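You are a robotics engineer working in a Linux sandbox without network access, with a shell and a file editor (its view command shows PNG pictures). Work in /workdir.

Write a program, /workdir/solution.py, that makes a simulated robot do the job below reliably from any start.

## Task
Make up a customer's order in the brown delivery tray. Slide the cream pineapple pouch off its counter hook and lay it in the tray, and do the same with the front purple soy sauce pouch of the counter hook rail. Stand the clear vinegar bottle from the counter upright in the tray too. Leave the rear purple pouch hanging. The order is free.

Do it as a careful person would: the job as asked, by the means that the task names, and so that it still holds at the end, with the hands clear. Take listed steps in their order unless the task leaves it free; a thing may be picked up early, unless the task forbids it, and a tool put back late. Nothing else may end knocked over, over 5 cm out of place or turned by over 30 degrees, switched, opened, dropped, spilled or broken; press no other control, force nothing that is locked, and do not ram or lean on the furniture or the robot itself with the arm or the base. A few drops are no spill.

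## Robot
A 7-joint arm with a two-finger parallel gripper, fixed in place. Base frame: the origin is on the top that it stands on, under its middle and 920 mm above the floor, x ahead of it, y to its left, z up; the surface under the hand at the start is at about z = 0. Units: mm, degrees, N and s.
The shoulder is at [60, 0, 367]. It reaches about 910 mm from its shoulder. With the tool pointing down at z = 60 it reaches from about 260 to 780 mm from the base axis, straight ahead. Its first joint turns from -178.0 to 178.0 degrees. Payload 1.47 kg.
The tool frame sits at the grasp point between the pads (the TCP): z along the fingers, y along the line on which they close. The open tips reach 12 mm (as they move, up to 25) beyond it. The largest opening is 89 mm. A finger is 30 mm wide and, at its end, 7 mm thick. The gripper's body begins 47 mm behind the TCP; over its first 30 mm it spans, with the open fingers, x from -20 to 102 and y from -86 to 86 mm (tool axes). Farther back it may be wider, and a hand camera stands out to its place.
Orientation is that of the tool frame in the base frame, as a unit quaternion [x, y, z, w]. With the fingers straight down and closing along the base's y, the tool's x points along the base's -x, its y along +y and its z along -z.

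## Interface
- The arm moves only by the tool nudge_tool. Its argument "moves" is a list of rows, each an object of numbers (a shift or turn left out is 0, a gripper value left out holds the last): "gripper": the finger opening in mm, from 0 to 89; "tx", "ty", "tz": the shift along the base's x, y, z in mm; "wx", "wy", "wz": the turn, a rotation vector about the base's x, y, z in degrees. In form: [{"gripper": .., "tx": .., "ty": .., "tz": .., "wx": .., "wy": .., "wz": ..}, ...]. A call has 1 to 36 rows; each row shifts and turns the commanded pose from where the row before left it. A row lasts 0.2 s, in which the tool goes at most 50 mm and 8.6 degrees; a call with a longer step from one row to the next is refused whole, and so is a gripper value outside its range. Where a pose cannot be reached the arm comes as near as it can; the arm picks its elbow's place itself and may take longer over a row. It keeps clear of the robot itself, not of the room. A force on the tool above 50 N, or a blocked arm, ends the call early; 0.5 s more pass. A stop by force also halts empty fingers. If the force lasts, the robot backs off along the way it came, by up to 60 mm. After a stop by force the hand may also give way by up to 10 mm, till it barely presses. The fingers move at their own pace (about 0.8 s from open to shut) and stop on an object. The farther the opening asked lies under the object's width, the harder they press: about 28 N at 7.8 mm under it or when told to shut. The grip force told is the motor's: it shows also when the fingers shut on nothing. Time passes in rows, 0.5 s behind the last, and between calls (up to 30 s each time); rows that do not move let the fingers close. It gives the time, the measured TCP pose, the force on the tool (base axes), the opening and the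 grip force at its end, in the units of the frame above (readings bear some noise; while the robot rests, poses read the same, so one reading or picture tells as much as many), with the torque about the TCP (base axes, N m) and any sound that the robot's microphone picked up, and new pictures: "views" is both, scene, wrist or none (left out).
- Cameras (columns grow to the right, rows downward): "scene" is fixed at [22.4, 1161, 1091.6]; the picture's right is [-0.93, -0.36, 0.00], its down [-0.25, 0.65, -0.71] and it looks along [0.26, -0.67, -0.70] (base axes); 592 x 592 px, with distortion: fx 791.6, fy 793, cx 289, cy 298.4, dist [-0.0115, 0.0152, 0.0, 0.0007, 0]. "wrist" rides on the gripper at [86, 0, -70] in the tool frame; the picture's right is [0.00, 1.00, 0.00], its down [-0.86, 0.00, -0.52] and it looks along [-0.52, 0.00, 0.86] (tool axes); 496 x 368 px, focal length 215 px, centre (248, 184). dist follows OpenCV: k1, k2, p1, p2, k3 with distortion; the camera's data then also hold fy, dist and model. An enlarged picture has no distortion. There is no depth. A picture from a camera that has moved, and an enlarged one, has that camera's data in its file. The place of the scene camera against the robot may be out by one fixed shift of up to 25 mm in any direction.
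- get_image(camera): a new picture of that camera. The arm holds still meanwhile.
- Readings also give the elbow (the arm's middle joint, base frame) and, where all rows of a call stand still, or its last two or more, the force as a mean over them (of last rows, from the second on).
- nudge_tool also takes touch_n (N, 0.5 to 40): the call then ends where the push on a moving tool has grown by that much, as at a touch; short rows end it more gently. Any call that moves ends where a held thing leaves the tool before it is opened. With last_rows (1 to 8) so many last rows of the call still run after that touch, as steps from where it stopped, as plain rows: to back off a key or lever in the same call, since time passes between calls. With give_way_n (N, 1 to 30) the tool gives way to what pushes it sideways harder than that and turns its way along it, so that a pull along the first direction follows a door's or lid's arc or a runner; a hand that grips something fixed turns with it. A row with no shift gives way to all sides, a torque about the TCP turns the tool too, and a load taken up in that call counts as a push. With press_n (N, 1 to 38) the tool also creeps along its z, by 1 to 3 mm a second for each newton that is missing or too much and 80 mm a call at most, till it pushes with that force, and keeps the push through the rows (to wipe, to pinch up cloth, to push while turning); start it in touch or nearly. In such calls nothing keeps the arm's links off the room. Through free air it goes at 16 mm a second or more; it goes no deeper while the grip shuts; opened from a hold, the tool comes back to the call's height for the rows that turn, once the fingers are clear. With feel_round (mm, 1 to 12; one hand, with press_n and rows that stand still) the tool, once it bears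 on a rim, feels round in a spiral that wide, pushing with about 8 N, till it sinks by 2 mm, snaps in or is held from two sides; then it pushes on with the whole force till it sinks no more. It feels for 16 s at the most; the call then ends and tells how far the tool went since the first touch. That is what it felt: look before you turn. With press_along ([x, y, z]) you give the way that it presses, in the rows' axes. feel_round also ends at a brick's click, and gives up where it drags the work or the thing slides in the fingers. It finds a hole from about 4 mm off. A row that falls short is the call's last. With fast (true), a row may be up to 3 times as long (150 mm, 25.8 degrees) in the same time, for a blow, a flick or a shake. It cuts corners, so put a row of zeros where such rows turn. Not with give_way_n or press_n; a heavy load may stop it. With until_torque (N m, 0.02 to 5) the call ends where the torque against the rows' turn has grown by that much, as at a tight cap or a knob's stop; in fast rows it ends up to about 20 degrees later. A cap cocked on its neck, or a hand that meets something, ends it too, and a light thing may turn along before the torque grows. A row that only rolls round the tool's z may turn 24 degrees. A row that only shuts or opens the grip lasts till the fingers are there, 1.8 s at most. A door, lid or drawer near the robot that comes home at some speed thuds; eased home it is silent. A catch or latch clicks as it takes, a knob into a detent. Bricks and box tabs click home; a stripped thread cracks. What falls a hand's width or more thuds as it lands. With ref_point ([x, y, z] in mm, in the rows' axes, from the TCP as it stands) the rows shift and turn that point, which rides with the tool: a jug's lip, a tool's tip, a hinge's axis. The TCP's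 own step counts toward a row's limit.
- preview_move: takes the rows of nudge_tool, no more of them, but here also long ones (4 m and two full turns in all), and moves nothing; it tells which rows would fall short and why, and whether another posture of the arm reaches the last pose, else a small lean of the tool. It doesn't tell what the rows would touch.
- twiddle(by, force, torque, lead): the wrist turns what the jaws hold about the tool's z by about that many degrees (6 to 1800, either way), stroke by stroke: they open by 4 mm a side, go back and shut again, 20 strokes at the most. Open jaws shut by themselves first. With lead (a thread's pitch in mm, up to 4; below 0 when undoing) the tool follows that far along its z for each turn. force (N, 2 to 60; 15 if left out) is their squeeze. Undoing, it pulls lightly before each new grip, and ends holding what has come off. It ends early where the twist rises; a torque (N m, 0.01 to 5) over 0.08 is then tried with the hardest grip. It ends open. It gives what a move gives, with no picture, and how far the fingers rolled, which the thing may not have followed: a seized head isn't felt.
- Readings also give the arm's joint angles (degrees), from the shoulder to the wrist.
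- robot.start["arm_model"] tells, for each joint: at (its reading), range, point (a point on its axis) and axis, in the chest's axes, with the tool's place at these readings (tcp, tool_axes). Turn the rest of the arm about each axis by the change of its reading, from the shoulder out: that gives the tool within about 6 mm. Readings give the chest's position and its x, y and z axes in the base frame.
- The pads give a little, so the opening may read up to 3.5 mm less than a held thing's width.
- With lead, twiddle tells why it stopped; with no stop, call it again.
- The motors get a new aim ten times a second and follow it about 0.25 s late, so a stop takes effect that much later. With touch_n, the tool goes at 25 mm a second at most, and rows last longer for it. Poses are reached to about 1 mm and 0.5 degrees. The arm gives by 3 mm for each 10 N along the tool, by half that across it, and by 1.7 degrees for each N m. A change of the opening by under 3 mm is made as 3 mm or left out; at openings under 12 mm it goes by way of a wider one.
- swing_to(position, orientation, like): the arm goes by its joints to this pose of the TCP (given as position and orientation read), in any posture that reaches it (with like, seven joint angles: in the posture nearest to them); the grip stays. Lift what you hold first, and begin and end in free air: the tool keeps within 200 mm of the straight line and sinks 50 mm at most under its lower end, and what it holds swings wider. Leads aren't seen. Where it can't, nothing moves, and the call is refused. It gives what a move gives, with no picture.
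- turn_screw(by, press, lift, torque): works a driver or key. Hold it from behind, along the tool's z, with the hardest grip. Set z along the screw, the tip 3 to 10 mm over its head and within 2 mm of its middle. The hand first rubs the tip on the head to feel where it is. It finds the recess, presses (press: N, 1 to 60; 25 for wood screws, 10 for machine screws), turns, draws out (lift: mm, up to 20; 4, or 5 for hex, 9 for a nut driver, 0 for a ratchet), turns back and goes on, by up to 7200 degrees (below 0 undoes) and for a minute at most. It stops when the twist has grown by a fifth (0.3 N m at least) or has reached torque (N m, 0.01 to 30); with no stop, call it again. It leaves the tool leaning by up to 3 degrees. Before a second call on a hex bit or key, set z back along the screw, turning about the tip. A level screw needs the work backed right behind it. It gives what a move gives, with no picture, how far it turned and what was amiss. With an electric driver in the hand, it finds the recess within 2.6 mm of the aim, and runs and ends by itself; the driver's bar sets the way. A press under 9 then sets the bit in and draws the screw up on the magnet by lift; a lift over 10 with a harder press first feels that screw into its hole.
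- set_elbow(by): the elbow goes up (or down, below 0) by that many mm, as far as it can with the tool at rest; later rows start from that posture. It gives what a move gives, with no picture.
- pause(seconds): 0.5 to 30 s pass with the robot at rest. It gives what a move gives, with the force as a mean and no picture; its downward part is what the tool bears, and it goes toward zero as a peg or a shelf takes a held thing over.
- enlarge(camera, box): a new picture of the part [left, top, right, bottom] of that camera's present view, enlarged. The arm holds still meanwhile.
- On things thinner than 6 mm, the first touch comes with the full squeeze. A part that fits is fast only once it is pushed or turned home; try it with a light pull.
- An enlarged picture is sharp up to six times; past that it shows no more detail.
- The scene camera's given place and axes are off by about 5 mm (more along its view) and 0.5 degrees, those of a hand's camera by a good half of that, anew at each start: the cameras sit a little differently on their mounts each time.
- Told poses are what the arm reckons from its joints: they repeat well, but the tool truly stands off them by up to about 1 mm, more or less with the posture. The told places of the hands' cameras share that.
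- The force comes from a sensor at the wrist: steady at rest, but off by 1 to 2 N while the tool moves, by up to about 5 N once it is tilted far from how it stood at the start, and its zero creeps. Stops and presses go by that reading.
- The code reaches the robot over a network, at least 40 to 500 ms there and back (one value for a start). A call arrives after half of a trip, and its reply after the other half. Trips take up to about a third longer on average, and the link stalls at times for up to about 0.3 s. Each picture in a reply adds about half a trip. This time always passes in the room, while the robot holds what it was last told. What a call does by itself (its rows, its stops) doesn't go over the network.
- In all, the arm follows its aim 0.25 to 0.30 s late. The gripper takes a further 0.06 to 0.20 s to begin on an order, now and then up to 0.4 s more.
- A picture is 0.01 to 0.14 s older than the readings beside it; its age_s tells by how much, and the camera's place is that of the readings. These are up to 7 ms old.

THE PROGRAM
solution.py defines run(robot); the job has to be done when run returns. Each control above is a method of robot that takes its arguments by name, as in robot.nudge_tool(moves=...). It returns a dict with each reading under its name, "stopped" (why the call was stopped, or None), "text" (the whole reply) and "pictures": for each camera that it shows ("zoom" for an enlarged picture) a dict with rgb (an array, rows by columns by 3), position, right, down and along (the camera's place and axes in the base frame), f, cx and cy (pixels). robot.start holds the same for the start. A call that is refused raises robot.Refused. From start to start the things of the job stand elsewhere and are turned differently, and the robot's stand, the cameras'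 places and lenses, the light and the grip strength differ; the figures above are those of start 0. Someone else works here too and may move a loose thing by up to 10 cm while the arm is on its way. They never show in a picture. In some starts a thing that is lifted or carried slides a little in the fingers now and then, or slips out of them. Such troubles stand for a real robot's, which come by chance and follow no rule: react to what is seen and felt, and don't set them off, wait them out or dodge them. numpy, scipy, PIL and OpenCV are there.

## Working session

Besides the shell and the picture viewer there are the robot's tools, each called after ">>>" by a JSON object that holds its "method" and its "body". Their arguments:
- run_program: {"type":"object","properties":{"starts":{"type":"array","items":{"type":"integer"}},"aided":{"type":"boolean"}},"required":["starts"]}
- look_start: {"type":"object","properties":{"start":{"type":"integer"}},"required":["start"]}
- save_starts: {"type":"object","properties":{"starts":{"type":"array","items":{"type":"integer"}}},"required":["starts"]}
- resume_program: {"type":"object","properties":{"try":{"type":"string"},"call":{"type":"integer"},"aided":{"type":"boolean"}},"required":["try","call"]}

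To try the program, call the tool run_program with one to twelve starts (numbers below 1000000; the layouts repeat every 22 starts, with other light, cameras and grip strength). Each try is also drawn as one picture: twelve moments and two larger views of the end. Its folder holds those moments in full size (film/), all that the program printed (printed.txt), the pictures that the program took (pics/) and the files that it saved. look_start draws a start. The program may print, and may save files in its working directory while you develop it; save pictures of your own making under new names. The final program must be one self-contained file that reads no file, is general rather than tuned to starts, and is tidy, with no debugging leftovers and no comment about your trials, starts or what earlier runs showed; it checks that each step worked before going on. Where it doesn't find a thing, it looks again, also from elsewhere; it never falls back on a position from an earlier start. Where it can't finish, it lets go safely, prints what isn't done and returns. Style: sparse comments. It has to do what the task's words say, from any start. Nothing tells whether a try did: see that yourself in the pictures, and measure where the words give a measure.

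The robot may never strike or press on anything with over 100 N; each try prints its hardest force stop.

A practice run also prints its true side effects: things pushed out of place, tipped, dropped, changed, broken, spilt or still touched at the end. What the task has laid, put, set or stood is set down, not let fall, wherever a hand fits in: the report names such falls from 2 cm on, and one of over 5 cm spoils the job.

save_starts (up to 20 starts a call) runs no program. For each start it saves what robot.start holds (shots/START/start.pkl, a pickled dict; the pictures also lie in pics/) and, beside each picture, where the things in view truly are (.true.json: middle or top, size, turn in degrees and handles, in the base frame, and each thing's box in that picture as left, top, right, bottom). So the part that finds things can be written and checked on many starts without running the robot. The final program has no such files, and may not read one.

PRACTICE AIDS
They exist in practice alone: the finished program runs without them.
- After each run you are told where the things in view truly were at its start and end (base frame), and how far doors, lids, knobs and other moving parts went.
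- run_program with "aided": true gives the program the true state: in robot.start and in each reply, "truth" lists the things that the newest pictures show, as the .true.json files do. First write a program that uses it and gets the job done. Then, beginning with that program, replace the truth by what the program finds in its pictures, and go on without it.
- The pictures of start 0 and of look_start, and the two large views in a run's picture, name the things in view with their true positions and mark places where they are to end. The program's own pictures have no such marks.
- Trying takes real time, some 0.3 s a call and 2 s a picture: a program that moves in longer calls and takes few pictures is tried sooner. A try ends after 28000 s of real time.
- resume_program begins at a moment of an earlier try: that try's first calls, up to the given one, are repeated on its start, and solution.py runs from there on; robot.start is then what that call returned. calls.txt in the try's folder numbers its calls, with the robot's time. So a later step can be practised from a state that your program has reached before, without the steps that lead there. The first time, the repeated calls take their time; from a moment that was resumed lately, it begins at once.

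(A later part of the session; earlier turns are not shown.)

>>> {"method": "run_program", "body": {"starts": [0,13,17,4,41,46,54,63]}}

```text
start 0: the program ran to its end; ended at 193 s after 99 calls; force stops 0; side effects: none; picture: runs/015_start0/film.png
truly, at the start (base frame, mm): soy sauce pouch middle [508.0, 597.0, 194.0], turned -89.0 degrees; delivery tray top [240.0, 320.0, 4.0], turned 0.0 degrees; pineapple pouch middle [544.0, 290.0, 216.0], turned -89.0 degrees; vinegar bottle middle [575.0, 143.0, 94.0], turned 2.0 degrees; delivery tray middle [240.0, 320.0, 20.0], turned 0.0 degrees; coconut milk pouch middle [225.0, 650.0, 9.0], turned -84.0 degrees
truly, at the end (base frame, mm): soy sauce pouch middle [215.0, 133.0, 16.0]; delivery tray top [240.0, 320.0, 4.0], turned 0.0 degrees; pineapple pouch middle [262.0, 348.0, 11.0]; vinegar bottle middle [188.0, 487.0, 98.0], turned 63.0 degrees; bottle cap middle [188.0, 487.0, 187.0], turned 63.0 degrees; third counter hook middle [486.0, 290.0, 295.0], turned -90.0 degrees

start 13: the program ran to its end; ended at 158 s after 97 calls; force stops 0; side effects: pine pack was dropped, not set down; picture: runs/015_start13/film.png
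truly, at the start (base frame, mm): soy sauce pouch middle [781.0, 63.0, 194.0], turned -134.0 degrees; delivery tray top [396.0, 57.0, 4.0], turned -45.0 degrees; pineapple pouch middle [590.0, -179.0, 216.0], turned -134.0 degrees; vinegar bottle middle [221.0, -407.0, 94.0], turned -12.0 degrees; third counter hook middle [549.0, -139.0, 294.0], turned -135.0 degrees; bottle cap middle [221.0, -407.0, 183.0], turned -12.0 degrees
truly, at the end (base frame, mm): soy sauce pouch middle [451.0, 126.0, 13.0]; delivery tray top [396.0, 57.0, 4.0], turned -45.0 degrees; pineapple pouch middle [391.0, 86.0, 21.0]; vinegar bottle middle [475.0, 215.0, 98.0], turned 78.0 degrees; bottle cap middle [475.0, 215.0, 187.0], turned 78.0 degrees; third counter hook middle [548.0, -139.0, 295.0], turned -135.0 degrees
truly, parts that move: shop scale tare button slides from 0 (shut) to 2 (open) mm: -0 at the start, -0 to -0 on the way, -0 at the end

start 17: the program ran to its end; ended at 204 s after 97 calls; force stops 0; side effects: none; picture: runs/015_start17/film.png
truly, at the start (base frame, mm): soy sauce pouch middle [508.0, 697.0, 194.0], turned -89.0 degrees; delivery tray top [240.0, 420.0, 4.0], turned 0.0 degrees; pineapple pouch middle [544.0, 390.0, 216.0], turned -89.0 degrees; vinegar bottle middle [600.0, 207.0, 94.0], turned 143.0 degrees; third counter hook middle [486.0, 390.0, 294.0], turned -90.0 degrees; bottle cap middle [600.0, 207.0, 183.0], turned 143.0 degrees
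truly, at the end (base frame, mm): soy sauce pouch middle [287.0, 495.0, 13.0]; delivery tray top [240.0, 420.0, 4.0], turned 0.0 degrees; pineapple pouch middle [237.0, 322.0, 11.0]; vinegar bottle middle [189.0, 588.0, 98.0], turned 141.0 degrees; bottle cap middle [189.0, 588.0, 187.0], turned 141.0 degrees; third counter hook middle [486.0, 390.0, 295.0], turned -90.0 degrees

start 4: the program ran to its end; ended at 160 s after 99 calls; force stops 0; side effects: none; picture: runs/015_start4/film.png
truly, at the start (base frame, mm): soy sauce pouch middle [53.0, 558.0, 194.0], turned 1.0 degrees; delivery tray top [330.0, 290.0, 4.0], turned 90.0 degrees; pineapple pouch middle [360.0, 594.0, 216.0], turned 1.0 degrees; vinegar bottle middle [730.0, 460.0, 94.0], turned 2.0 degrees; third counter hook middle [360.0, 536.0, 294.0], turned 0.0 degrees; first counter hook middle [60.0, 536.0, 294.0], turned 0.0 degrees; delivery tray middle [330.0, 290.0, 20.0], turned 90.0 degrees
truly, at the end (base frame, mm): soy sauce pouch middle [433.0, 321.0, 13.0]; delivery tray top [330.0, 290.0, 4.0], turned 90.0 degrees; pineapple pouch middle [188.0, 296.0, 11.0]; vinegar bottle middle [504.0, 235.0, 98.0], turned 62.0 degrees; bottle cap middle [504.0, 235.0, 187.0], turned 62.0 degrees; third counter hook middle [361.0, 536.0, 295.0], turned 0.0 degrees

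start 41: the program ran to its end; ended at 76 s after 45 calls; force stops 0; side effects: none; picture: runs/015_start41/film.png
truly, at the start (base frame, mm): soy sauce pouch middle [508.0, 597.0, 194.0], turned -89.0 degrees; delivery tray top [240.0, 320.0, 4.0], turned 0.0 degrees; pineapple pouch middle [544.0, 290.0, 216.0], turned -89.0 degrees; vinegar bottle middle [628.0, 43.0, 94.0], turned -59.0 degrees; third counter hook middle [486.0, 290.0, 294.0], turned -90.0 degrees; first counter hook middle [486.0, 590.0, 294.0], turned -90.0 degrees; soy sauce pouch middle [543.0, 597.0, 192.0], turned -88.0 degrees; bottle cap middle [628.0, 43.0, 183.0], turned -59.0 degrees; delivery tray middle [240.0, 320.0, 20.0], turned 0.0 degrees
truly, at the end (base frame, mm): soy sauce pouch middle [508.0, 597.0, 194.0], turned -89.0 degrees; delivery tray top [240.0, 320.0, 4.0], turned 0.0 degrees; pineapple pouch middle [544.0, 290.0, 216.0], turned -89.0 degrees; vinegar bottle middle [187.0, 484.0, 98.0], turned -59.0 degrees; bottle cap middle [187.0, 484.0, 187.0], turned -59.0 degrees; coconut milk pouch middle [225.0, 650.0, 9.0], turned -84.0 degrees; delivery tray middle [240.0, 320.0, 20.0], turned 0.0 degrees; white vinegar pouch middle [225.0, 795.0, 9.0], turned -95.0 degrees; soy sauce pouch middle [543.0, 597.0, 192.0], turned -88.0 degrees; first counter hook middle [486.0, 590.0, 294.0], turned -90.0 degrees
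Not done: the bottle doesn't stand.

start 46: the program ran to its end; ended at 176 s after 95 calls; force stops 0; side effects: none; picture: runs/015_start46/film.png
truly, at the start (base frame, mm): soy sauce pouch middle [508.0, 697.0, 194.0], turned -89.0 degrees; delivery tray top [240.0, 420.0, 4.0], turned 0.0 degrees; pineapple pouch middle [544.0, 390.0, 216.0], turned -89.0 degrees; vinegar bottle middle [482.0, 226.0, 94.0], turned -89.0 degrees; third counter hook middle [486.0, 390.0, 294.0], turned -90.0 degrees; bottle cap middle [482.0, 226.0, 183.0], turned -89.0 degrees; delivery tray middle [240.0, 420.0, 20.0], turned 0.0 degrees; first counter hook middle [486.0, 690.0, 294.0], turned -90.0 degrees; soy sauce pouch middle [543.0, 697.0, 192.0], turned -88.0 degrees
truly, at the end (base frame, mm): soy sauce pouch middle [308.0, 493.0, 13.0]; delivery tray top [240.0, 420.0, 4.0], turned 0.0 degrees; pineapple pouch middle [232.0, 307.0, 11.0]; vinegar bottle middle [183.0, 590.0, 98.0], turned -90.0 degrees; bottle cap middle [183.0, 590.0, 187.0], turned -90.0 degrees; third counter hook middle [486.0, 389.0, 295.0], turned -90.0 degrees

start 54: the program ran to its end; ended at 167 s after 92 calls; force stops 0; side effects: none; picture: runs/015_start54/film.png
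truly, at the start (base frame, mm): soy sauce pouch middle [508.0, 597.0, 194.0], turned -89.0 degrees; delivery tray top [240.0, 320.0, 4.0], turned 0.0 degrees; pineapple pouch middle [544.0, 290.0, 216.0], turned -89.0 degrees; vinegar bottle middle [604.0, 95.0, 94.0], turned 170.0 degrees; coconut milk pouch middle [225.0, 650.0, 9.0], turned -84.0 degrees
truly, at the end (base frame, mm): soy sauce pouch middle [238.0, 411.0, 13.0]; delivery tray top [240.0, 320.0, 4.0], turned 0.0 degrees; pineapple pouch middle [232.0, 239.0, 11.0]; vinegar bottle middle [183.0, 491.0, 98.0], turned 169.0 degrees; bottle cap middle [183.0, 491.0, 187.0], turned 169.0 degrees; third counter hook middle [486.0, 289.0, 295.0], turned -90.0 degrees

start 63: the program ran to its end; ended at 169 s after 99 calls; force stops 0; side effects: none; picture: runs/015_start63/film.png
truly, at the start (base frame, mm): soy sauce pouch middle [508.0, 597.0, 194.0], turned -89.0 degrees; delivery tray top [240.0, 320.0, 4.0], turned 0.0 degrees; pineapple pouch middle [544.0, 290.0, 216.0], turned -89.0 degrees; vinegar bottle middle [628.0, 43.0, 94.0], turned -59.0 degrees
truly, at the end (base frame, mm): soy sauce pouch middle [183.0, 224.0, 16.0]; delivery tray top [240.0, 320.0, 4.0], turned 0.0 degrees; pineapple pouch middle [251.0, 325.0, 12.0]; vinegar bottle middle [188.0, 486.0, 98.0], turned -59.0 degrees; bottle cap middle [188.0, 486.0, 187.0], turned -59.0 degrees; third counter hook middle [486.0, 290.0, 295.0], turned -90.0 degrees
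```

```bash
cd /workdir && ls && wc -l src/*.py tmp/dev.py && cat tmp/build.sh && ls runs | tail -20
```

```text
__pycache__
pics
runs
shots
solution.py
src
start0
tmp
   98 src/a_geom.py
  127 src/b_model.py
  251 src/c2_sight.py
   87 src/c_world.py
  303 src/d_plan.py
   73 src/e_arm.py
  248 src/f_job.py
   29 tmp/dev.py
 1216 total
#!/bin/bash
cd /workdir; cat src/a_geom.py src/b_model.py src/c_world.py src/c2_sight.py src/d_plan.py src/e_arm.py src/f_job.py tmp/dev.py "$@" > solution.py; python3 -m py_compile solution.py
013_start0
013_start13
013_start15
013_start17
013_start19
013_start26
013_start33
013_start4
014_start0
014_start13
014_start17
014_start4
015_start0
015_start13
015_start17
015_start4
015_start41
015_start46
015_start54
015_start63
```

```bash
cd /workdir && cat src/a_geom.py src/b_model.py src/c_world.py
```

```text
"""Makes up the order: the vinegar bottle, the front soy pouch and the pineapple pouch go into the tray."""
from itertools import product

import cv2
import numpy as np
from scipy import ndimage, optimize
from scipy.sparse import csgraph
from scipy.spatial.transform import Rotation

UP = np.array([0.0, 0.0, 1.0])


class Trouble(Exception):
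    """A step did not work."""


# ---------------------------------------------------------------- geometry

def unit(v):
    v = np.asarray(v, float)
    return v / np.linalg.norm(v, axis=-1, keepdims=True)


def heading(degrees):
    return np.array([np.cos(np.radians(degrees)), np.sin(np.radians(degrees)), 0.0])


def azimuth(v):
    return np.degrees(np.arctan2(v[1], v[0]))


def turn(axis, degrees):
    return Rotation.from_rotvec(unit(axis) * np.radians(degrees)).as_matrix()


def axes(z, y):
    z = unit(z)
    y = unit(y - z * np.dot(y, z))
    return np.column_stack([np.cross(y, z), y, z])


def pose(position, rotation=None):
    T = np.zeros(np.shape(position)[:-1] + (4, 4)) + np.eye(4)
    T[..., :3, 3] = position
    if rotation is not None:
        T[..., :3, :3] = rotation
    return T


def shifted(T, by):
    T = T.copy()
    T[..., :3, 3] += by
    return T


def apply(T, points):
    return np.asarray(points, float) @ np.swapaxes(T[..., :3, :3], -1, -2) + (
        T[:3, 3] if T.ndim == 2 else T[..., None, :3, 3])


def difference(A, B):
    """Shift (mm) and rotation vector (rad), in base axes, that take pose A to pose B."""
    R = B[..., :3, :3] @ np.swapaxes(A[..., :3, :3], -1, -2)
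    return B[..., :3, 3] - A[..., :3, 3], Rotation.from_matrix(R).as_rotvec()


def between(A, B, share):
    shift, spin = difference(A, B)
    T = shifted(A, shift * share)
    T[..., :3, :3] = Rotation.from_rotvec(spin * share).as_matrix() @ A[..., :3, :3]
    return T


def box(T, half, radius=0.0):
    """An obstacle: a box with half sizes `half` at pose T, grown by `radius`."""
    return T, np.asarray(half, float), radius


def rod(a, b, radius):
    a, b = np.asarray(a, float), np.asarray(b, float)
    return box(pose((a + b) / 2, axes(b - a, np.array([0.3, 0.8, 0.1]))), (0, 0, np.linalg.norm(b - a) / 2), radius)


def gap(balls, radii, obstacles):
    """Least distance from each set of balls to the obstacles."""
    least = np.full(balls.shape[:-2], 1e3)
    for T, half, radius in obstacles:
        d = np.abs((balls - T[:3, 3]) @ T[:3, :3]) - half
        outside = np.maximum(d, 0)
        distance = np.sqrt(np.einsum('...i,...i', outside, outside)) - radius - radii
        least = np.minimum(least, distance.min(-1))
    return least


def ball_grid(xs, ys, zs, radius):
    return np.array([(x, y, z, radius) for x, y, z in product(xs, ys, zs)], float)


# ---------------------------------------------------------------- model of the robot

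CAMERA_IN_TOOL = pose((86, 0, -70), axes((-0.5165, 0, 0.8563), np.array([-0.8563, 0, -0.5165])))
ROBOT_POLE = rod((-100, 172, 100), (-100, 172, 1000), 45)
ROBOT_STAND = [box(pose((0, 48, 50)), (142, 192, 52)), ROBOT_POLE, rod((60, 0, 100), (60, 0, 370), 68)]


def tip_reach(opening):
    """How far the finger tips stand beyond the TCP."""
    return 25 - 13 * (opening / 89) ** 2.2


def finger_balls(opening):
    y, z = opening / 2, tip_reach(opening)
    return np.vstack([ball_grid((-10, 0, 10), (-y - 3.5, y + 3.5), (z - 4,), 4.5),
                      ball_grid((-8, 8), (-y - 6, y + 6), (z - 17, z - 31), 8)])


def hand_balls(opening):
    y, z = opening / 2, tip_reach(opening)
    wide = 39 + 0.4 * opening
    return np.vstack([ball_grid((0,), (-y - 10, y + 10), (z - 49,), 15),
                      ball_grid((0,), (-wide, wide), (z - 73, z - 85), 14),
                      ball_grid((0,), (-32, 0, 32), (-70,), 22),
                      ball_grid((-6, 6), (-22, 22), (-95, -124), 31),
                      [(-40, 0, -105, 22), (92, 0, -76, 25), (66, 0, -106, 14), (48, 0, -124, 16),
                       (0, 0, -165, 46), (0, -50, -168, 16)]])


class Model:
    """Kinematics and a ball model of the arm; works on whole batches of postures (radians)."""

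    def __init__(self, start):
        m = start['arm_model']
        chest = np.array(start['chest position'])
        self.limits = np.radians(m['range'])
        self.axis, self.point = unit(m['axis']), np.array(m['point']) + chest
        tool = pose(m['tcp'] + chest, Rotation.from_matrix(np.array(m['tool_axes']).T).as_matrix())
        # Re-express the chain about the posture with all joints at zero.
        straight = self.links(-np.radians(m['at']))
        self.tool = straight[6] @ tool
        self.point = np.array([apply(T, p) for T, p in zip(straight, self.point)])
        self.axis = np.array([T[:3, :3] @ a for T, a in zip(straight, self.axis)])
        shoulder, elbow, wrist, flange = self.point[[1, 3, 5, 6]]
        self.arm_balls = [(1, shoulder + (0, 0, 110), 80), (1, shoulder + (0, 0, 190), 62),
                          (2, elbow - (25, 0, 40), 66), (3, elbow + (0, 35, 0), 62), (3, elbow - (0, 35, 0), 62),
                          (3, wrist - (-15, 0, 285), 68), (3, wrist - (0, 0, 220), 52),
                          (4, wrist - (0, 0, 160), 50), (4, wrist - (0, 30, 118), 48),
                          (4, wrist - (0, 62, 65), 40), (4, wrist - (0, 52, 0), 44),
                          (5, wrist + (0, 8, 0), 50), (5, flange - (0, 0, 98), 48), (5, flange - (0, 0, 55), 46)]

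    def links(self, q):
        q = np.asarray(q, float)
        T, chain = np.eye(4), []
        for i, (axis, point) in enumerate(zip(self.axis, self.point)):
            K = np.cross(np.eye(3), axis)
            angle = q[..., i, None, None]
            step = np.zeros(q.shape[:-1] + (4, 4))
            step[..., :3, :3] = np.eye(3) + np.sin(angle) * K + (1 - np.cos(angle)) * (K @ K)
            step[..., :3, 3] = point - step[..., :3, :3] @ point
            step[..., 3, 3] = 1
            T = T @ step
            chain.append(T)
        return chain

    def tcp(self, q):
        return self.links(q)[6] @ self.tool

    def solve(self, goal, q, rounds):
        """Least-norm steps toward the goal poses, as the arm itself takes them."""
        for k in range(rounds + 1):
            chain = self.links(q)
            T = chain[6] @ self.tool
            shift, spin = difference(T, goal)
            error = np.concatenate([shift / 300, spin], -1)
            if k == rounds:
                return q, np.linalg.norm(error, axis=-1) < 0.004
            axis = np.stack([L[:, :3, :3] @ a for L, a in zip(chain, self.axis)], 1)
            point = np.stack([L[:, :3, :3] @ p + L[:, :3, 3] for L, p in zip(chain, self.point)], 1)
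            J = np.concatenate([np.cross(axis, T[:, None, :3, 3] - point) / 300, axis], -1)
            step = (J @ np.linalg.solve(np.swapaxes(J, 1, 2) @ J + 1e-3 * np.eye(6), error[..., None]))[..., 0]
            step /= np.maximum(1, np.abs(step).max(-1, keepdims=True) / 0.35)
            q = np.clip(q + step, *self.limits.T)

    def postures(self, goals):
        """Elbow-up postures that reach the goals: (index of the goal, posture)."""
        wrist = goals[:, :3, 3] - 247 * goals[:, :3, 2] - self.point[1]
        reach = np.clip(np.linalg.norm(wrist, axis=1), 200, 620)
        seeds = []
        for swivel in (-0.7, 0, 0.7):
            q = np.zeros((len(goals), 7))
            inner = np.arccos(reach / 650)
            q[:, 0] = np.arctan2(wrist[:, 1], wrist[:, 0]) - 0.8 * swivel
            q[:, 1] = np.arctan2(np.hypot(wrist[:, 0], wrist[:, 1]), wrist[:, 2]) - inner - 0.18
            q[:, 2] = swivel
            q[:, 3] = 2 * inner + 0.4
            M = np.swapaxes(self.links(q)[3][:, :3, :3], 1, 2) @ goals[:, :3, :3] @ self.tool[:3, :3].T
            q[:, 4] = np.arctan2(M[:, 1, 2], M[:, 0, 2])
            q[:, 5] = np.arccos(np.clip(M[:, 2, 2], -1, 1))
            q[:, 6] = np.arctan2(M[:, 2, 1], -M[:, 2, 0])
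            seeds.append(np.clip(q, *self.limits.T))
        index = np.tile(np.arange(len(goals)), len(seeds))
        q, reached = self.solve(goals[index], np.vstack(seeds), 12)
        return index[reached], q[reached]

    def comfort(self, q):
        """Degrees to the nearest joint limit or singular posture, where the arm's path is hard to foresee."""
        spare = np.minimum(q - self.limits[:, 0], self.limits[:, 1] - q).min(-1)
        shoulder, wrist = (np.hypot(q[..., i], np.cos(q[..., j])) for i, j in ((1, 2), (5, 4)))
        return np.degrees(np.min([spare, q[..., 3] - 0.5, q[..., 5] - 0.12, shoulder - 0.45, wrist - 0.3], 0))

    def clearance(self, q, opening, obstacles, load=None, near=()):
        """Least gap of the robot and its load to the obstacles; the fingers and load may touch those in `near`."""
        chain = self.links(q)
        T = chain[6] @ self.tool
        arm = np.stack([chain[i][..., :3, :3] @ p + chain[i][..., :3, 3] for i, p, _ in self.arm_balls], -2)
        arm_radii = np.array([r for _, _, r in self.arm_balls], float)
        hand, ends = hand_balls(opening), finger_balls(opening)
        if load is not None:
            ends = np.vstack([ends, load])
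        everything = list(obstacles) + list(near)
        return np.min([gap(arm, arm_radii + 8, everything + [ROBOT_POLE]),
                       gap(arm[..., 7:, :], arm_radii[7:], ROBOT_STAND),
                       gap(apply(T, hand[:, :3]), hand[:, 3], everything + ROBOT_STAND),
                       gap(apply(T, ends[:, :3]), ends[:, 3], list(obstacles) + ROBOT_STAND)], 0)


# ---------------------------------------------------------------- the things and where they are

TRAY_HALF, TRAY_RIM, TRAY_FLOOR = np.array([117.5, 235.0]), 40.0, 4.0
BOTTLE_RADIUS, CAP_MIDDLE, CAP_WIDTH = 34.5, 183.5, 31.0
BAR_LOW, BAR_HIGH, BAR_THICK, POST, WALL = 285.0, 315.0, 7.0, 362.5, 92.0
# A hook's root, bend and tip, from the spot on the counter under its root.
WIRE = np.array([(0, 0, 283), (-172, 0, 291.4), (-187.8, 0, 302)], float)
OUTWARD = unit(WIRE[1] - WIRE[0])
HOOK_STAND_OFF, POUCH_PITCH = 12.0, 35.0
# Pouch axes: x through it, y across, z toward its top. It hangs rolled about x.
POUCHES = {'soy': dict(half=np.array([13, 43, 92.5]), hole=np.array([0, -35, 85.0]), roll=-18.0),
           'pineapple': dict(half=np.array([11, 52.5, 75]), hole=np.array([0, 0, 68.0]), roll=0.0)}


def on_hook(name, out):
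    """The pose, in its hook's axes, of a pouch that hangs `out` mm from the root."""
    R = turn((1, 0, 0), POUCHES[name]['roll'])
    return pose(WIRE[0] + out * OUTWARD - R @ POUCHES[name]['hole'], R)


def pouch_box(name, T):
    half = POUCHES[name]['half']
    return box(T, half - half[0], half[0])


def pouch_balls(name, T):
    thick, wide, high = POUCHES[name]['half']
    balls = ball_grid((0,), np.linspace(8 - wide, wide - 8, 4), np.linspace(8 - high, high - 8, 6), thick)
    return np.column_stack([apply(T, balls[:, :3]), balls[:, 3]])


def bottle_balls(T):
    balls = np.array([(0, 0, z, BOTTLE_RADIUS + 1) for z in (35, 60, 90, 120)]
                     + [(*(26 * heading(a)[:2]), 9, 9) for a in range(0, 360, 45)])
    return np.column_stack([apply(T, balls[:, :3]), balls[:, 3]])


class World:
    """What is known of the counter. The rail's x points to the window, its y along the bar."""

    def __init__(self):
        self.rail = self.tray = self.bottle = self.rear = None
        self.hooks, self.hanging, self.lying = {}, {}, {}

    def fixtures(self):
        def block(x, y, z):
            low, high = np.array([x, y, z], float).T
            return box(self.rail @ pose((low + high) / 2), (high - low) / 2)

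        found = [block((-900, 200), (-1300, 1300), (-100, 0)), block((WALL, 300), (-1300, 1300), (0, 1500)),
                 block((0, BAR_THICK), (-POST - 20, POST + 20), (BAR_LOW, BAR_HIGH))]
        for side in (-1, 1):
            found.append(block((3, 33), (side * POST - 14, side * POST + 14), (0, BAR_HIGH + 6)))
            # Past the rail's ends the counter isn't surveyed: the arm stays high there.
            beyond = sorted((side * (POST + 235), side * 1300))
            found += [block((-720, WALL), beyond, (0, 190)), block((-40, WALL), beyond, (0, 600))]
        for hook in self.hooks.values():
            root, bend, tip = apply(hook, WIRE)
            found += [rod(root, bend, 3), rod(bend, tip, 3), box(hook @ pose(WIRE[0] + (7, 0, 12)), (12, 16, 35))]
        if len(self.hooks) < len(POUCHES):
            found.append(block((-230, 0), (-POST, POST), (0, WIRE[2, 2])))
        return found

    def rim(self):
        x, y = TRAY_HALF - 3
        return ([box(self.tray @ pose((s * x, 0, TRAY_RIM / 2)), (3, y, TRAY_RIM / 2)) for s in (-1, 1)]
                + [box(self.tray @ pose((0, s * y, TRAY_RIM / 2)), (x, 3, TRAY_RIM / 2)) for s in (-1, 1)]
                + [box(self.tray, (x, y, TRAY_FLOOR))])

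    def thing(self, name):
        if name == 'bottle' and self.bottle is not None:
            return [rod(apply(self.bottle, 30 * UP), apply(self.bottle, 122 * UP), BOTTLE_RADIUS + 3),
                    rod(apply(self.bottle, 150 * UP), apply(self.bottle, 180 * UP), 22)]
        if name == 'rear' and self.rear is not None:
            return [pouch_box('soy', self.rear)]
        return [pouch_box(name, place[name]) for place in (self.hanging, self.lying) if name in place]

    def obstacles(self, *but):
        things = [b for name in ('bottle', 'rear', *POUCHES) if name not in but for b in self.thing(name)]
        return self.fixtures() + self.rim() + things

    def in_tray(self, points):
        """How far the points lie inside the tray's walls."""
        local = apply(np.linalg.inv(self.tray), points)
        return (TRAY_HALF - 6 - np.abs(local[..., :2])).min(-1)
```

```bash
cd /workdir && cat src/c2_sight.py
```

```text
# ---------------------------------------------------------------- seeing

CAP_RIMS = np.array([CAP_WIDTH / 2 * heading(a) + z * UP for a, z in product(range(0, 360, 20), (-8.5, 8.5))])
SEEN = dict(rail=0.18, tray=0.25, cap=0.5, pouch=0.33, wire=0.18)


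def ramp(value, zero, one):
    return np.clip((value - zero) / (one - zero), 0, 1)


def white_balance(rgb):
    """Gains that give the picture's greyish parts the counter's warm grey."""
    usable = rgb[(rgb.max(2) > 60) & (rgb.max(2) < 245)][::5]
    gain = np.ones(3)
    for _ in range(4):
        tint = usable * gain / (usable * gain).max(1, keepdims=True)
        greys = tint[tint.min(1) > 0.68]
        if len(greys) > 400:
            gain *= (1, 0.93, 0.865) / np.median(greys, 0)
    return gain / gain.min()


def colour_maps(rgb):
    """How well each pixel fits the colours of the things."""
    hue, sat, value = cv2.split(cv2.cvtColor(rgb / 259, cv2.COLOR_RGB2HSV))
    hue, light = (hue + 60) % 360 - 60, value / np.percentile(value, 60)

    def hues(low, high, soft=4):
        return ramp(hue, low - soft, low) * ramp(hue, high + soft, high)

    green = cv2.GaussianBlur(np.log(rgb) @ np.float32([-0.6, 1, -0.4]), (0, 0), 0.8)
    ridges = cv2.morphologyEx(np.log(rgb.min(2)), cv2.MORPH_TOPHAT, np.ones((9, 9), np.uint8))
    red_to_blue, blue_to_green = rgb[..., 0] / rgb[..., 2], rgb[..., 2] / rgb[..., 1]
    vivid = ramp(sat, 0.58, 0.72)
    return {'rail': ramp(green, 0.01, 0.06) * ramp(light, 0.95, 0.7) * ramp(red_to_blue, 1.55, 1.35),
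            'tray': hues(21, 39) * ramp(sat, 0.33, 0.42) * ramp(sat, 0.85, 0.75),
            'cap': (hues(44 - 5 * vivid, 66) * ramp(sat + 0.25 * ramp(value, 0.85, 0.97), 0.38, 0.5)
                    * ramp(light + 0.3 * vivid, 0.5, 0.7)),
            'soy': ramp(green, -0.05, -0.14) * ramp(blue_to_green, 0.74, 0.84) * ramp(red_to_blue, 1.0, 1.15),
            'pineapple': hues(2, 17) * ramp(sat, 0.38, 0.5) * ramp(light, 0.4, 0.6),
            'cream': hues(31, 70, 8) * ramp(sat, 0.18, 0.28),
            'dark': ramp(np.log(value), 0, -3),
            'wire': ramp(ridges, 0.03, 0.5) * ramp(sat, 0.35, 0.2)}


class View:
    def __init__(self, picture, gain=None):
        self.camera = pose(picture['position'], np.column_stack([picture[k] for k in ('right', 'down', 'along')]))
        self.focal = np.array([picture['f'], picture.get('fy', picture['f'])])
        self.centre = np.array([picture['cx'], picture['cy']]) - 0.5
        rgb = np.ascontiguousarray(picture['rgb'])
        if picture.get('dist') is not None:
            K = np.array([[self.focal[0], 0, self.centre[0]], [0, self.focal[1], self.centre[1]], [0, 0, 1]])
            rgb = cv2.undistort(rgb, K, np.array(picture['dist'], float))
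        rgb = cv2.GaussianBlur(rgb.astype(np.float32), (0, 0), 0.7) + 4
        self.gain = white_balance(rgb) if gain is None else gain
        self.maps, self.blurred = colour_maps(np.minimum(rgb * self.gain, 259).astype(np.float32)), {}

    def project(self, points):
        local = (points - self.camera[:3, 3]) @ self.camera[:3, :3]
        return self.centre + self.focal * local[..., :2] / np.maximum(local[..., 2:], 1e-3)

    def on_plane(self, pixel, height):
        ray = self.camera[:3, :3] @ (*((pixel - self.centre) / self.focal), 1)
        return self.camera[:3, 3] + ray * (height - self.camera[2, 3]) / min(ray[2], -1e-3)

    def sample(self, colour, points, blur):
        """The colour map's values where the points appear; nan outside the picture."""
        if (colour, blur) not in self.blurred:
            self.blurred[colour, blur] = cv2.GaussianBlur(self.maps[colour], (0, 0), blur)
        pixels = np.moveaxis(self.project(points)[..., ::-1], -1, 0)
        return ndimage.map_coordinates(self.blurred[colour, blur], pixels, order=1, cval=np.nan)


# A pattern is a list of parts (view, colour, points that show the colour, points that don't), in a thing's axes.

def pairs(view, colour, points, *offsets):
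    points = np.asarray(points, float)
    return view, colour, np.vstack([points] * len(offsets)), np.vstack([points + by for by in offsets])


def outline(view, colour, T, corners, *margins):
    """The colour shows just inside the outline of a convex thing at about T, and not just outside."""
    eye = apply(np.linalg.inv(T), view.camera[:3, 3])
    rays = unit(corners - eye) @ axes(corners.mean(0) - eye, np.array([0.3, 0.8, 0.1]))
    ring = corners[cv2.convexHull(np.float32(rays[:, :2] / (1 + rays[:, 2:])), returnPoints=False)[:, 0]]
    on, off = [], []
    for (a, b), margin in product(zip(ring, np.roll(ring, -1, 0)), margins):
        out = unit(np.cross(b - a, a - eye))
        out *= margin * np.sign(out @ (a - corners.mean(0)))
        edge = np.linspace(a, b, int(np.linalg.norm(b - a) / np.ptp(corners, axis=0).max() * 10) + 3)[1:-1]
        on.append(edge - out)
        off.append(edge + out)
    return view, colour, np.vstack(on), np.vstack(off)


def contrast(pattern, T, blur=0.8):
    """How well the pattern fits at the poses T, from -1 to 1."""
    return np.mean([np.nan_to_num(view.sample(colour, apply(T, on), blur) - view.sample(colour, apply(T, off), blur)).mean(-1)
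                    for view, colour, on, off in pattern], 0)


def search(score, centre, span, count=1500):
    """The best values within the span about the centre, and their score."""
    rng = np.random.default_rng(0)
    centre, span = np.asarray(centre, float), np.asarray(span, float)
    pool = centre + span * rng.uniform(-1, 1, (count, len(span)))
    step = 1.5 * span / count ** (1 / np.count_nonzero(span))
    for _ in range(9):
        marks = np.concatenate([score(pool[k:k + 4000]) for k in range(0, len(pool), 4000)])
        best = pool[np.argsort(-marks)[:20]]
        moved = np.repeat(best, 15, 0) + step * rng.normal(size=(300, len(span)))
        pool, step = np.vstack([best, np.clip(moved, centre - span, centre + span)]), 0.65 * step
    return best[0], marks.max()


def level_poses(values):
    """Poses on the counter from rows of x, y and yaw."""
    values = np.asarray(values, float)
    T = pose(values * (1, 1, 0))
    T[..., :3, :3] = Rotation.from_rotvec(np.radians(values[..., 2:]) * UP).as_matrix()
    return T


def refine(pattern, T, span, blur=0.8, count=1500):
    """The pose within a span of x, y and yaw about T where the pattern fits best, and how well."""
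    values, mark = search(lambda v: contrast(pattern, T @ level_poses(v), blur), (0, 0, 0), span, count)
    return T @ level_poses(values), mark


def corners_of(xs, ys, zs):
    return np.array(list(product(xs, ys, zs)), float)


def mount_error(views):
    """The shift, in its own axes, that puts the hand camera where it sees the wide open fingers as it does."""
    fingers = [apply(np.linalg.inv(CAMERA_IN_TOOL), corners_of((-14, 14), (44.5 * side, 51 * side), (-22, 11)))
               for side in (-1, 1)]
    patterns = [[outline(view, 'dark', view.camera, finger, 0.8) for finger in fingers] for view in views]
    return pose(search(lambda by: sum(contrast(pattern, view.camera @ pose(-by)) for view, pattern in zip(views, patterns)),
                       (0, 0, 0), (7, 7, 7), 4000)[0])


def rail_pattern(views, margin):
    bar = [(BAR_THICK / 2, y, (BAR_LOW + BAR_HIGH) / 2) for y in np.linspace(-POST, POST, 14)]
    posts = [(17, side * POST, z) for side, z in product((-1, 1), range(50, 251, 50))]
    return ([pairs(view, 'rail', bar, *(0.7 * margin * corners_of((-1, 1), (0,), (-1, 1)))) for view in views]
            + [pairs(view, 'rail', posts, *(margin * heading(a) for a in range(0, 360, 90))) for view in views])


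def find_rail(views):
    def placed(v):
        return level_poses(v * (0, 0, 1)) @ level_poses(v * (1, 1, 0))

    pattern = rail_pattern(views, 90)
    values, _ = search(lambda v: contrast(pattern, placed(v), 7), (600, 0, 0), (350, 700, 180), 60000)
    return follow_rail(views, placed(values))


def follow_rail(views, T):
    T, _ = refine(rail_pattern(views, 50), T, (70, 70, 8), 3)
    return refine(rail_pattern(views, 26), T, (20, 20, 3), 1.5)


def fit_rail(view, T):
    T, mark = follow_rail([view], T)
    parts = [corners_of((0, BAR_THICK), (-POST - 12, POST + 12), (BAR_LOW, BAR_HIGH))]
    for y in (-POST, POST):
        parts += [corners_of((6, 31), (y - 12.5, y + 12.5), (30, BAR_LOW)), corners_of((-24, 60), (y - 25, y + 25), (0, 4))]
    return refine([outline(view, 'rail', T, part, 4, 9) for part in parts], T, (20, 20, 3), 1.0)[0], mark


def tray_pattern(view, T, *margins):
    x, y = TRAY_HALF
    return [outline(view, 'tray', T, corners_of((-x, x), (-y, y), (0, TRAY_RIM)), *margins)]


def find_tray(views):
    x, y = TRAY_HALF - 50
    edges = [(np.linspace((side * x, -y, 20), (side * x, y, 20), 8), (side * 100, 0, 0)) for side in (-1, 1)]
    edges += [(np.linspace((-x, side * y, 20), (x, side * y, 20), 5), (0, side * 100, 0)) for side in (-1, 1)]
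    pattern = [pairs(view, 'tray', *edge) for view, edge in product(views, edges)]
    T, _ = refine(pattern, pose((100, 0, 0)), (800, 900, 90), 5, 30000)
    return max((fit_tray(view, T, 50) for view in views), key=lambda fit: fit[1])


def fit_tray(view, T, reach):
    T, _ = refine(tray_pattern(view, T, 12, 30), T, (reach, reach, reach / 4), 2, 6000)
    return refine(tray_pattern(view, T, 3, 7), T, (20, 20, 4))


def cap_pattern(view, cap):
    pixel = np.linalg.norm(cap - view.camera[:3, 3]) / view.focal[0]
    return [outline(view, 'cap', pose(cap), CAP_RIMS, 1.5 * pixel, 3 * pixel)]


def find_cap(view, height, near, reach):
    """The middle of a yellow cap that stands at this height within reach of `near`, or None."""
    mask = cv2.morphologyEx((view.maps['cap'] > 0.4).astype(np.uint8), cv2.MORPH_CLOSE, np.ones((3, 3), np.uint8))
    best, found = SEEN['cap'], None
    for contour in cv2.findContours(mask, cv2.RETR_EXTERNAL, cv2.CHAIN_APPROX_SIMPLE)[0]:
        m = cv2.moments(cv2.convexHull(contour))
        if m['m00'] < 20:
            continue
        cap = view.on_plane(np.array([m['m10'], m['m01']]) / m['m00'], height)
        expected = cv2.contourArea(cv2.convexHull(np.float32(view.project(cap + CAP_RIMS))))
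        if np.linalg.norm((cap - near)[:2]) < reach and 0.45 * expected < m['m00'] < 1.7 * expected:
            T, mark = refine(cap_pattern(view, cap), pose(cap), (10, 10, 0), count=300)
            if mark > best:
                best, found = mark, T[:3, 3]
    return found


def print_pattern(view, name, T, margin):
    """The print on the front of a pouch at T: the soy's purple and cream halves, the pineapple's orange top."""
    across = np.array([0, margin, 0])
    if name == 'soy':
        seam = np.array([(-12 + max(z, 0) ** 2 / 750, 4, z) for z in range(-50, 81, 10)])
        parts = [('soy', seam + across, seam - across), ('cream', seam - across, seam + across)]
    else:
        band = np.array([(-1, y, 65) for y in range(-45, 46, 10)])
        ends = corners_of((-1,), (-1, 1), range(58, 73, 3))
        below = band - (2, 0, 12 + margin)
        parts = [('pineapple', band, below), ('cream', below, band), ('pineapple', band, band + (10 + margin) * UP),
                 ('pineapple', ends * (1, 51 - margin, 1), ends * (1, 54 + margin, 1))]
    return [(view, colour, apply(T, on), apply(T, off)) for colour, on, off in parts]


def find_hook(view, rail, name):
    """The pose of the hook that a pouch hangs on and how far out it hangs, or None."""
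    middle = rail @ pose((-HOOK_STAND_OFF, 0, 0))
    T, mark = refine(print_pattern(view, name, on_hook(name, 85), 12), middle, (80, POST, 0), 1.5, 5000)
    x, y, _ = apply(np.linalg.inv(middle), T[:3, 3])
    hook = fit_hook(view, middle @ pose((0, y, 0)), 85 - x, (4, 35, 1)) if mark > SEEN['pouch'] else None
    return None if hook is None else (hook, fit_pouch(view, hook, name)[0])


def fit_hook(view, hook, out, span):
    shaft, end = np.linspace(WIRE[0] + out * OUTWARD, WIRE[1], 14), np.linspace(WIRE[1], WIRE[2], 5)[:-1]
    pattern = [pairs(view, 'wire', np.vstack([shaft, end, end]), (0, 5, 0), (0, -5, 0), (0, 0, 5), (0, 0, -5))]
    hook, mark = refine(pattern, refine(pattern, hook, span, 1.5, 3000)[0], (3, 3, 1))
    return hook if mark > SEEN['wire'] else None


def fit_pouch(view, hook, name):
    """How far out on its hook the foremost pouch hangs, and whether one shows at all."""
    pattern = [part for margin in (3, 7) for part in print_pattern(view, name, on_hook(name, 0), margin)]
    (out,), mark = search(lambda outs: contrast(pattern, hook @ pose(outs * OUTWARD), 1.5), [95], [85], 200)
    return out, mark > SEEN['pouch']
```

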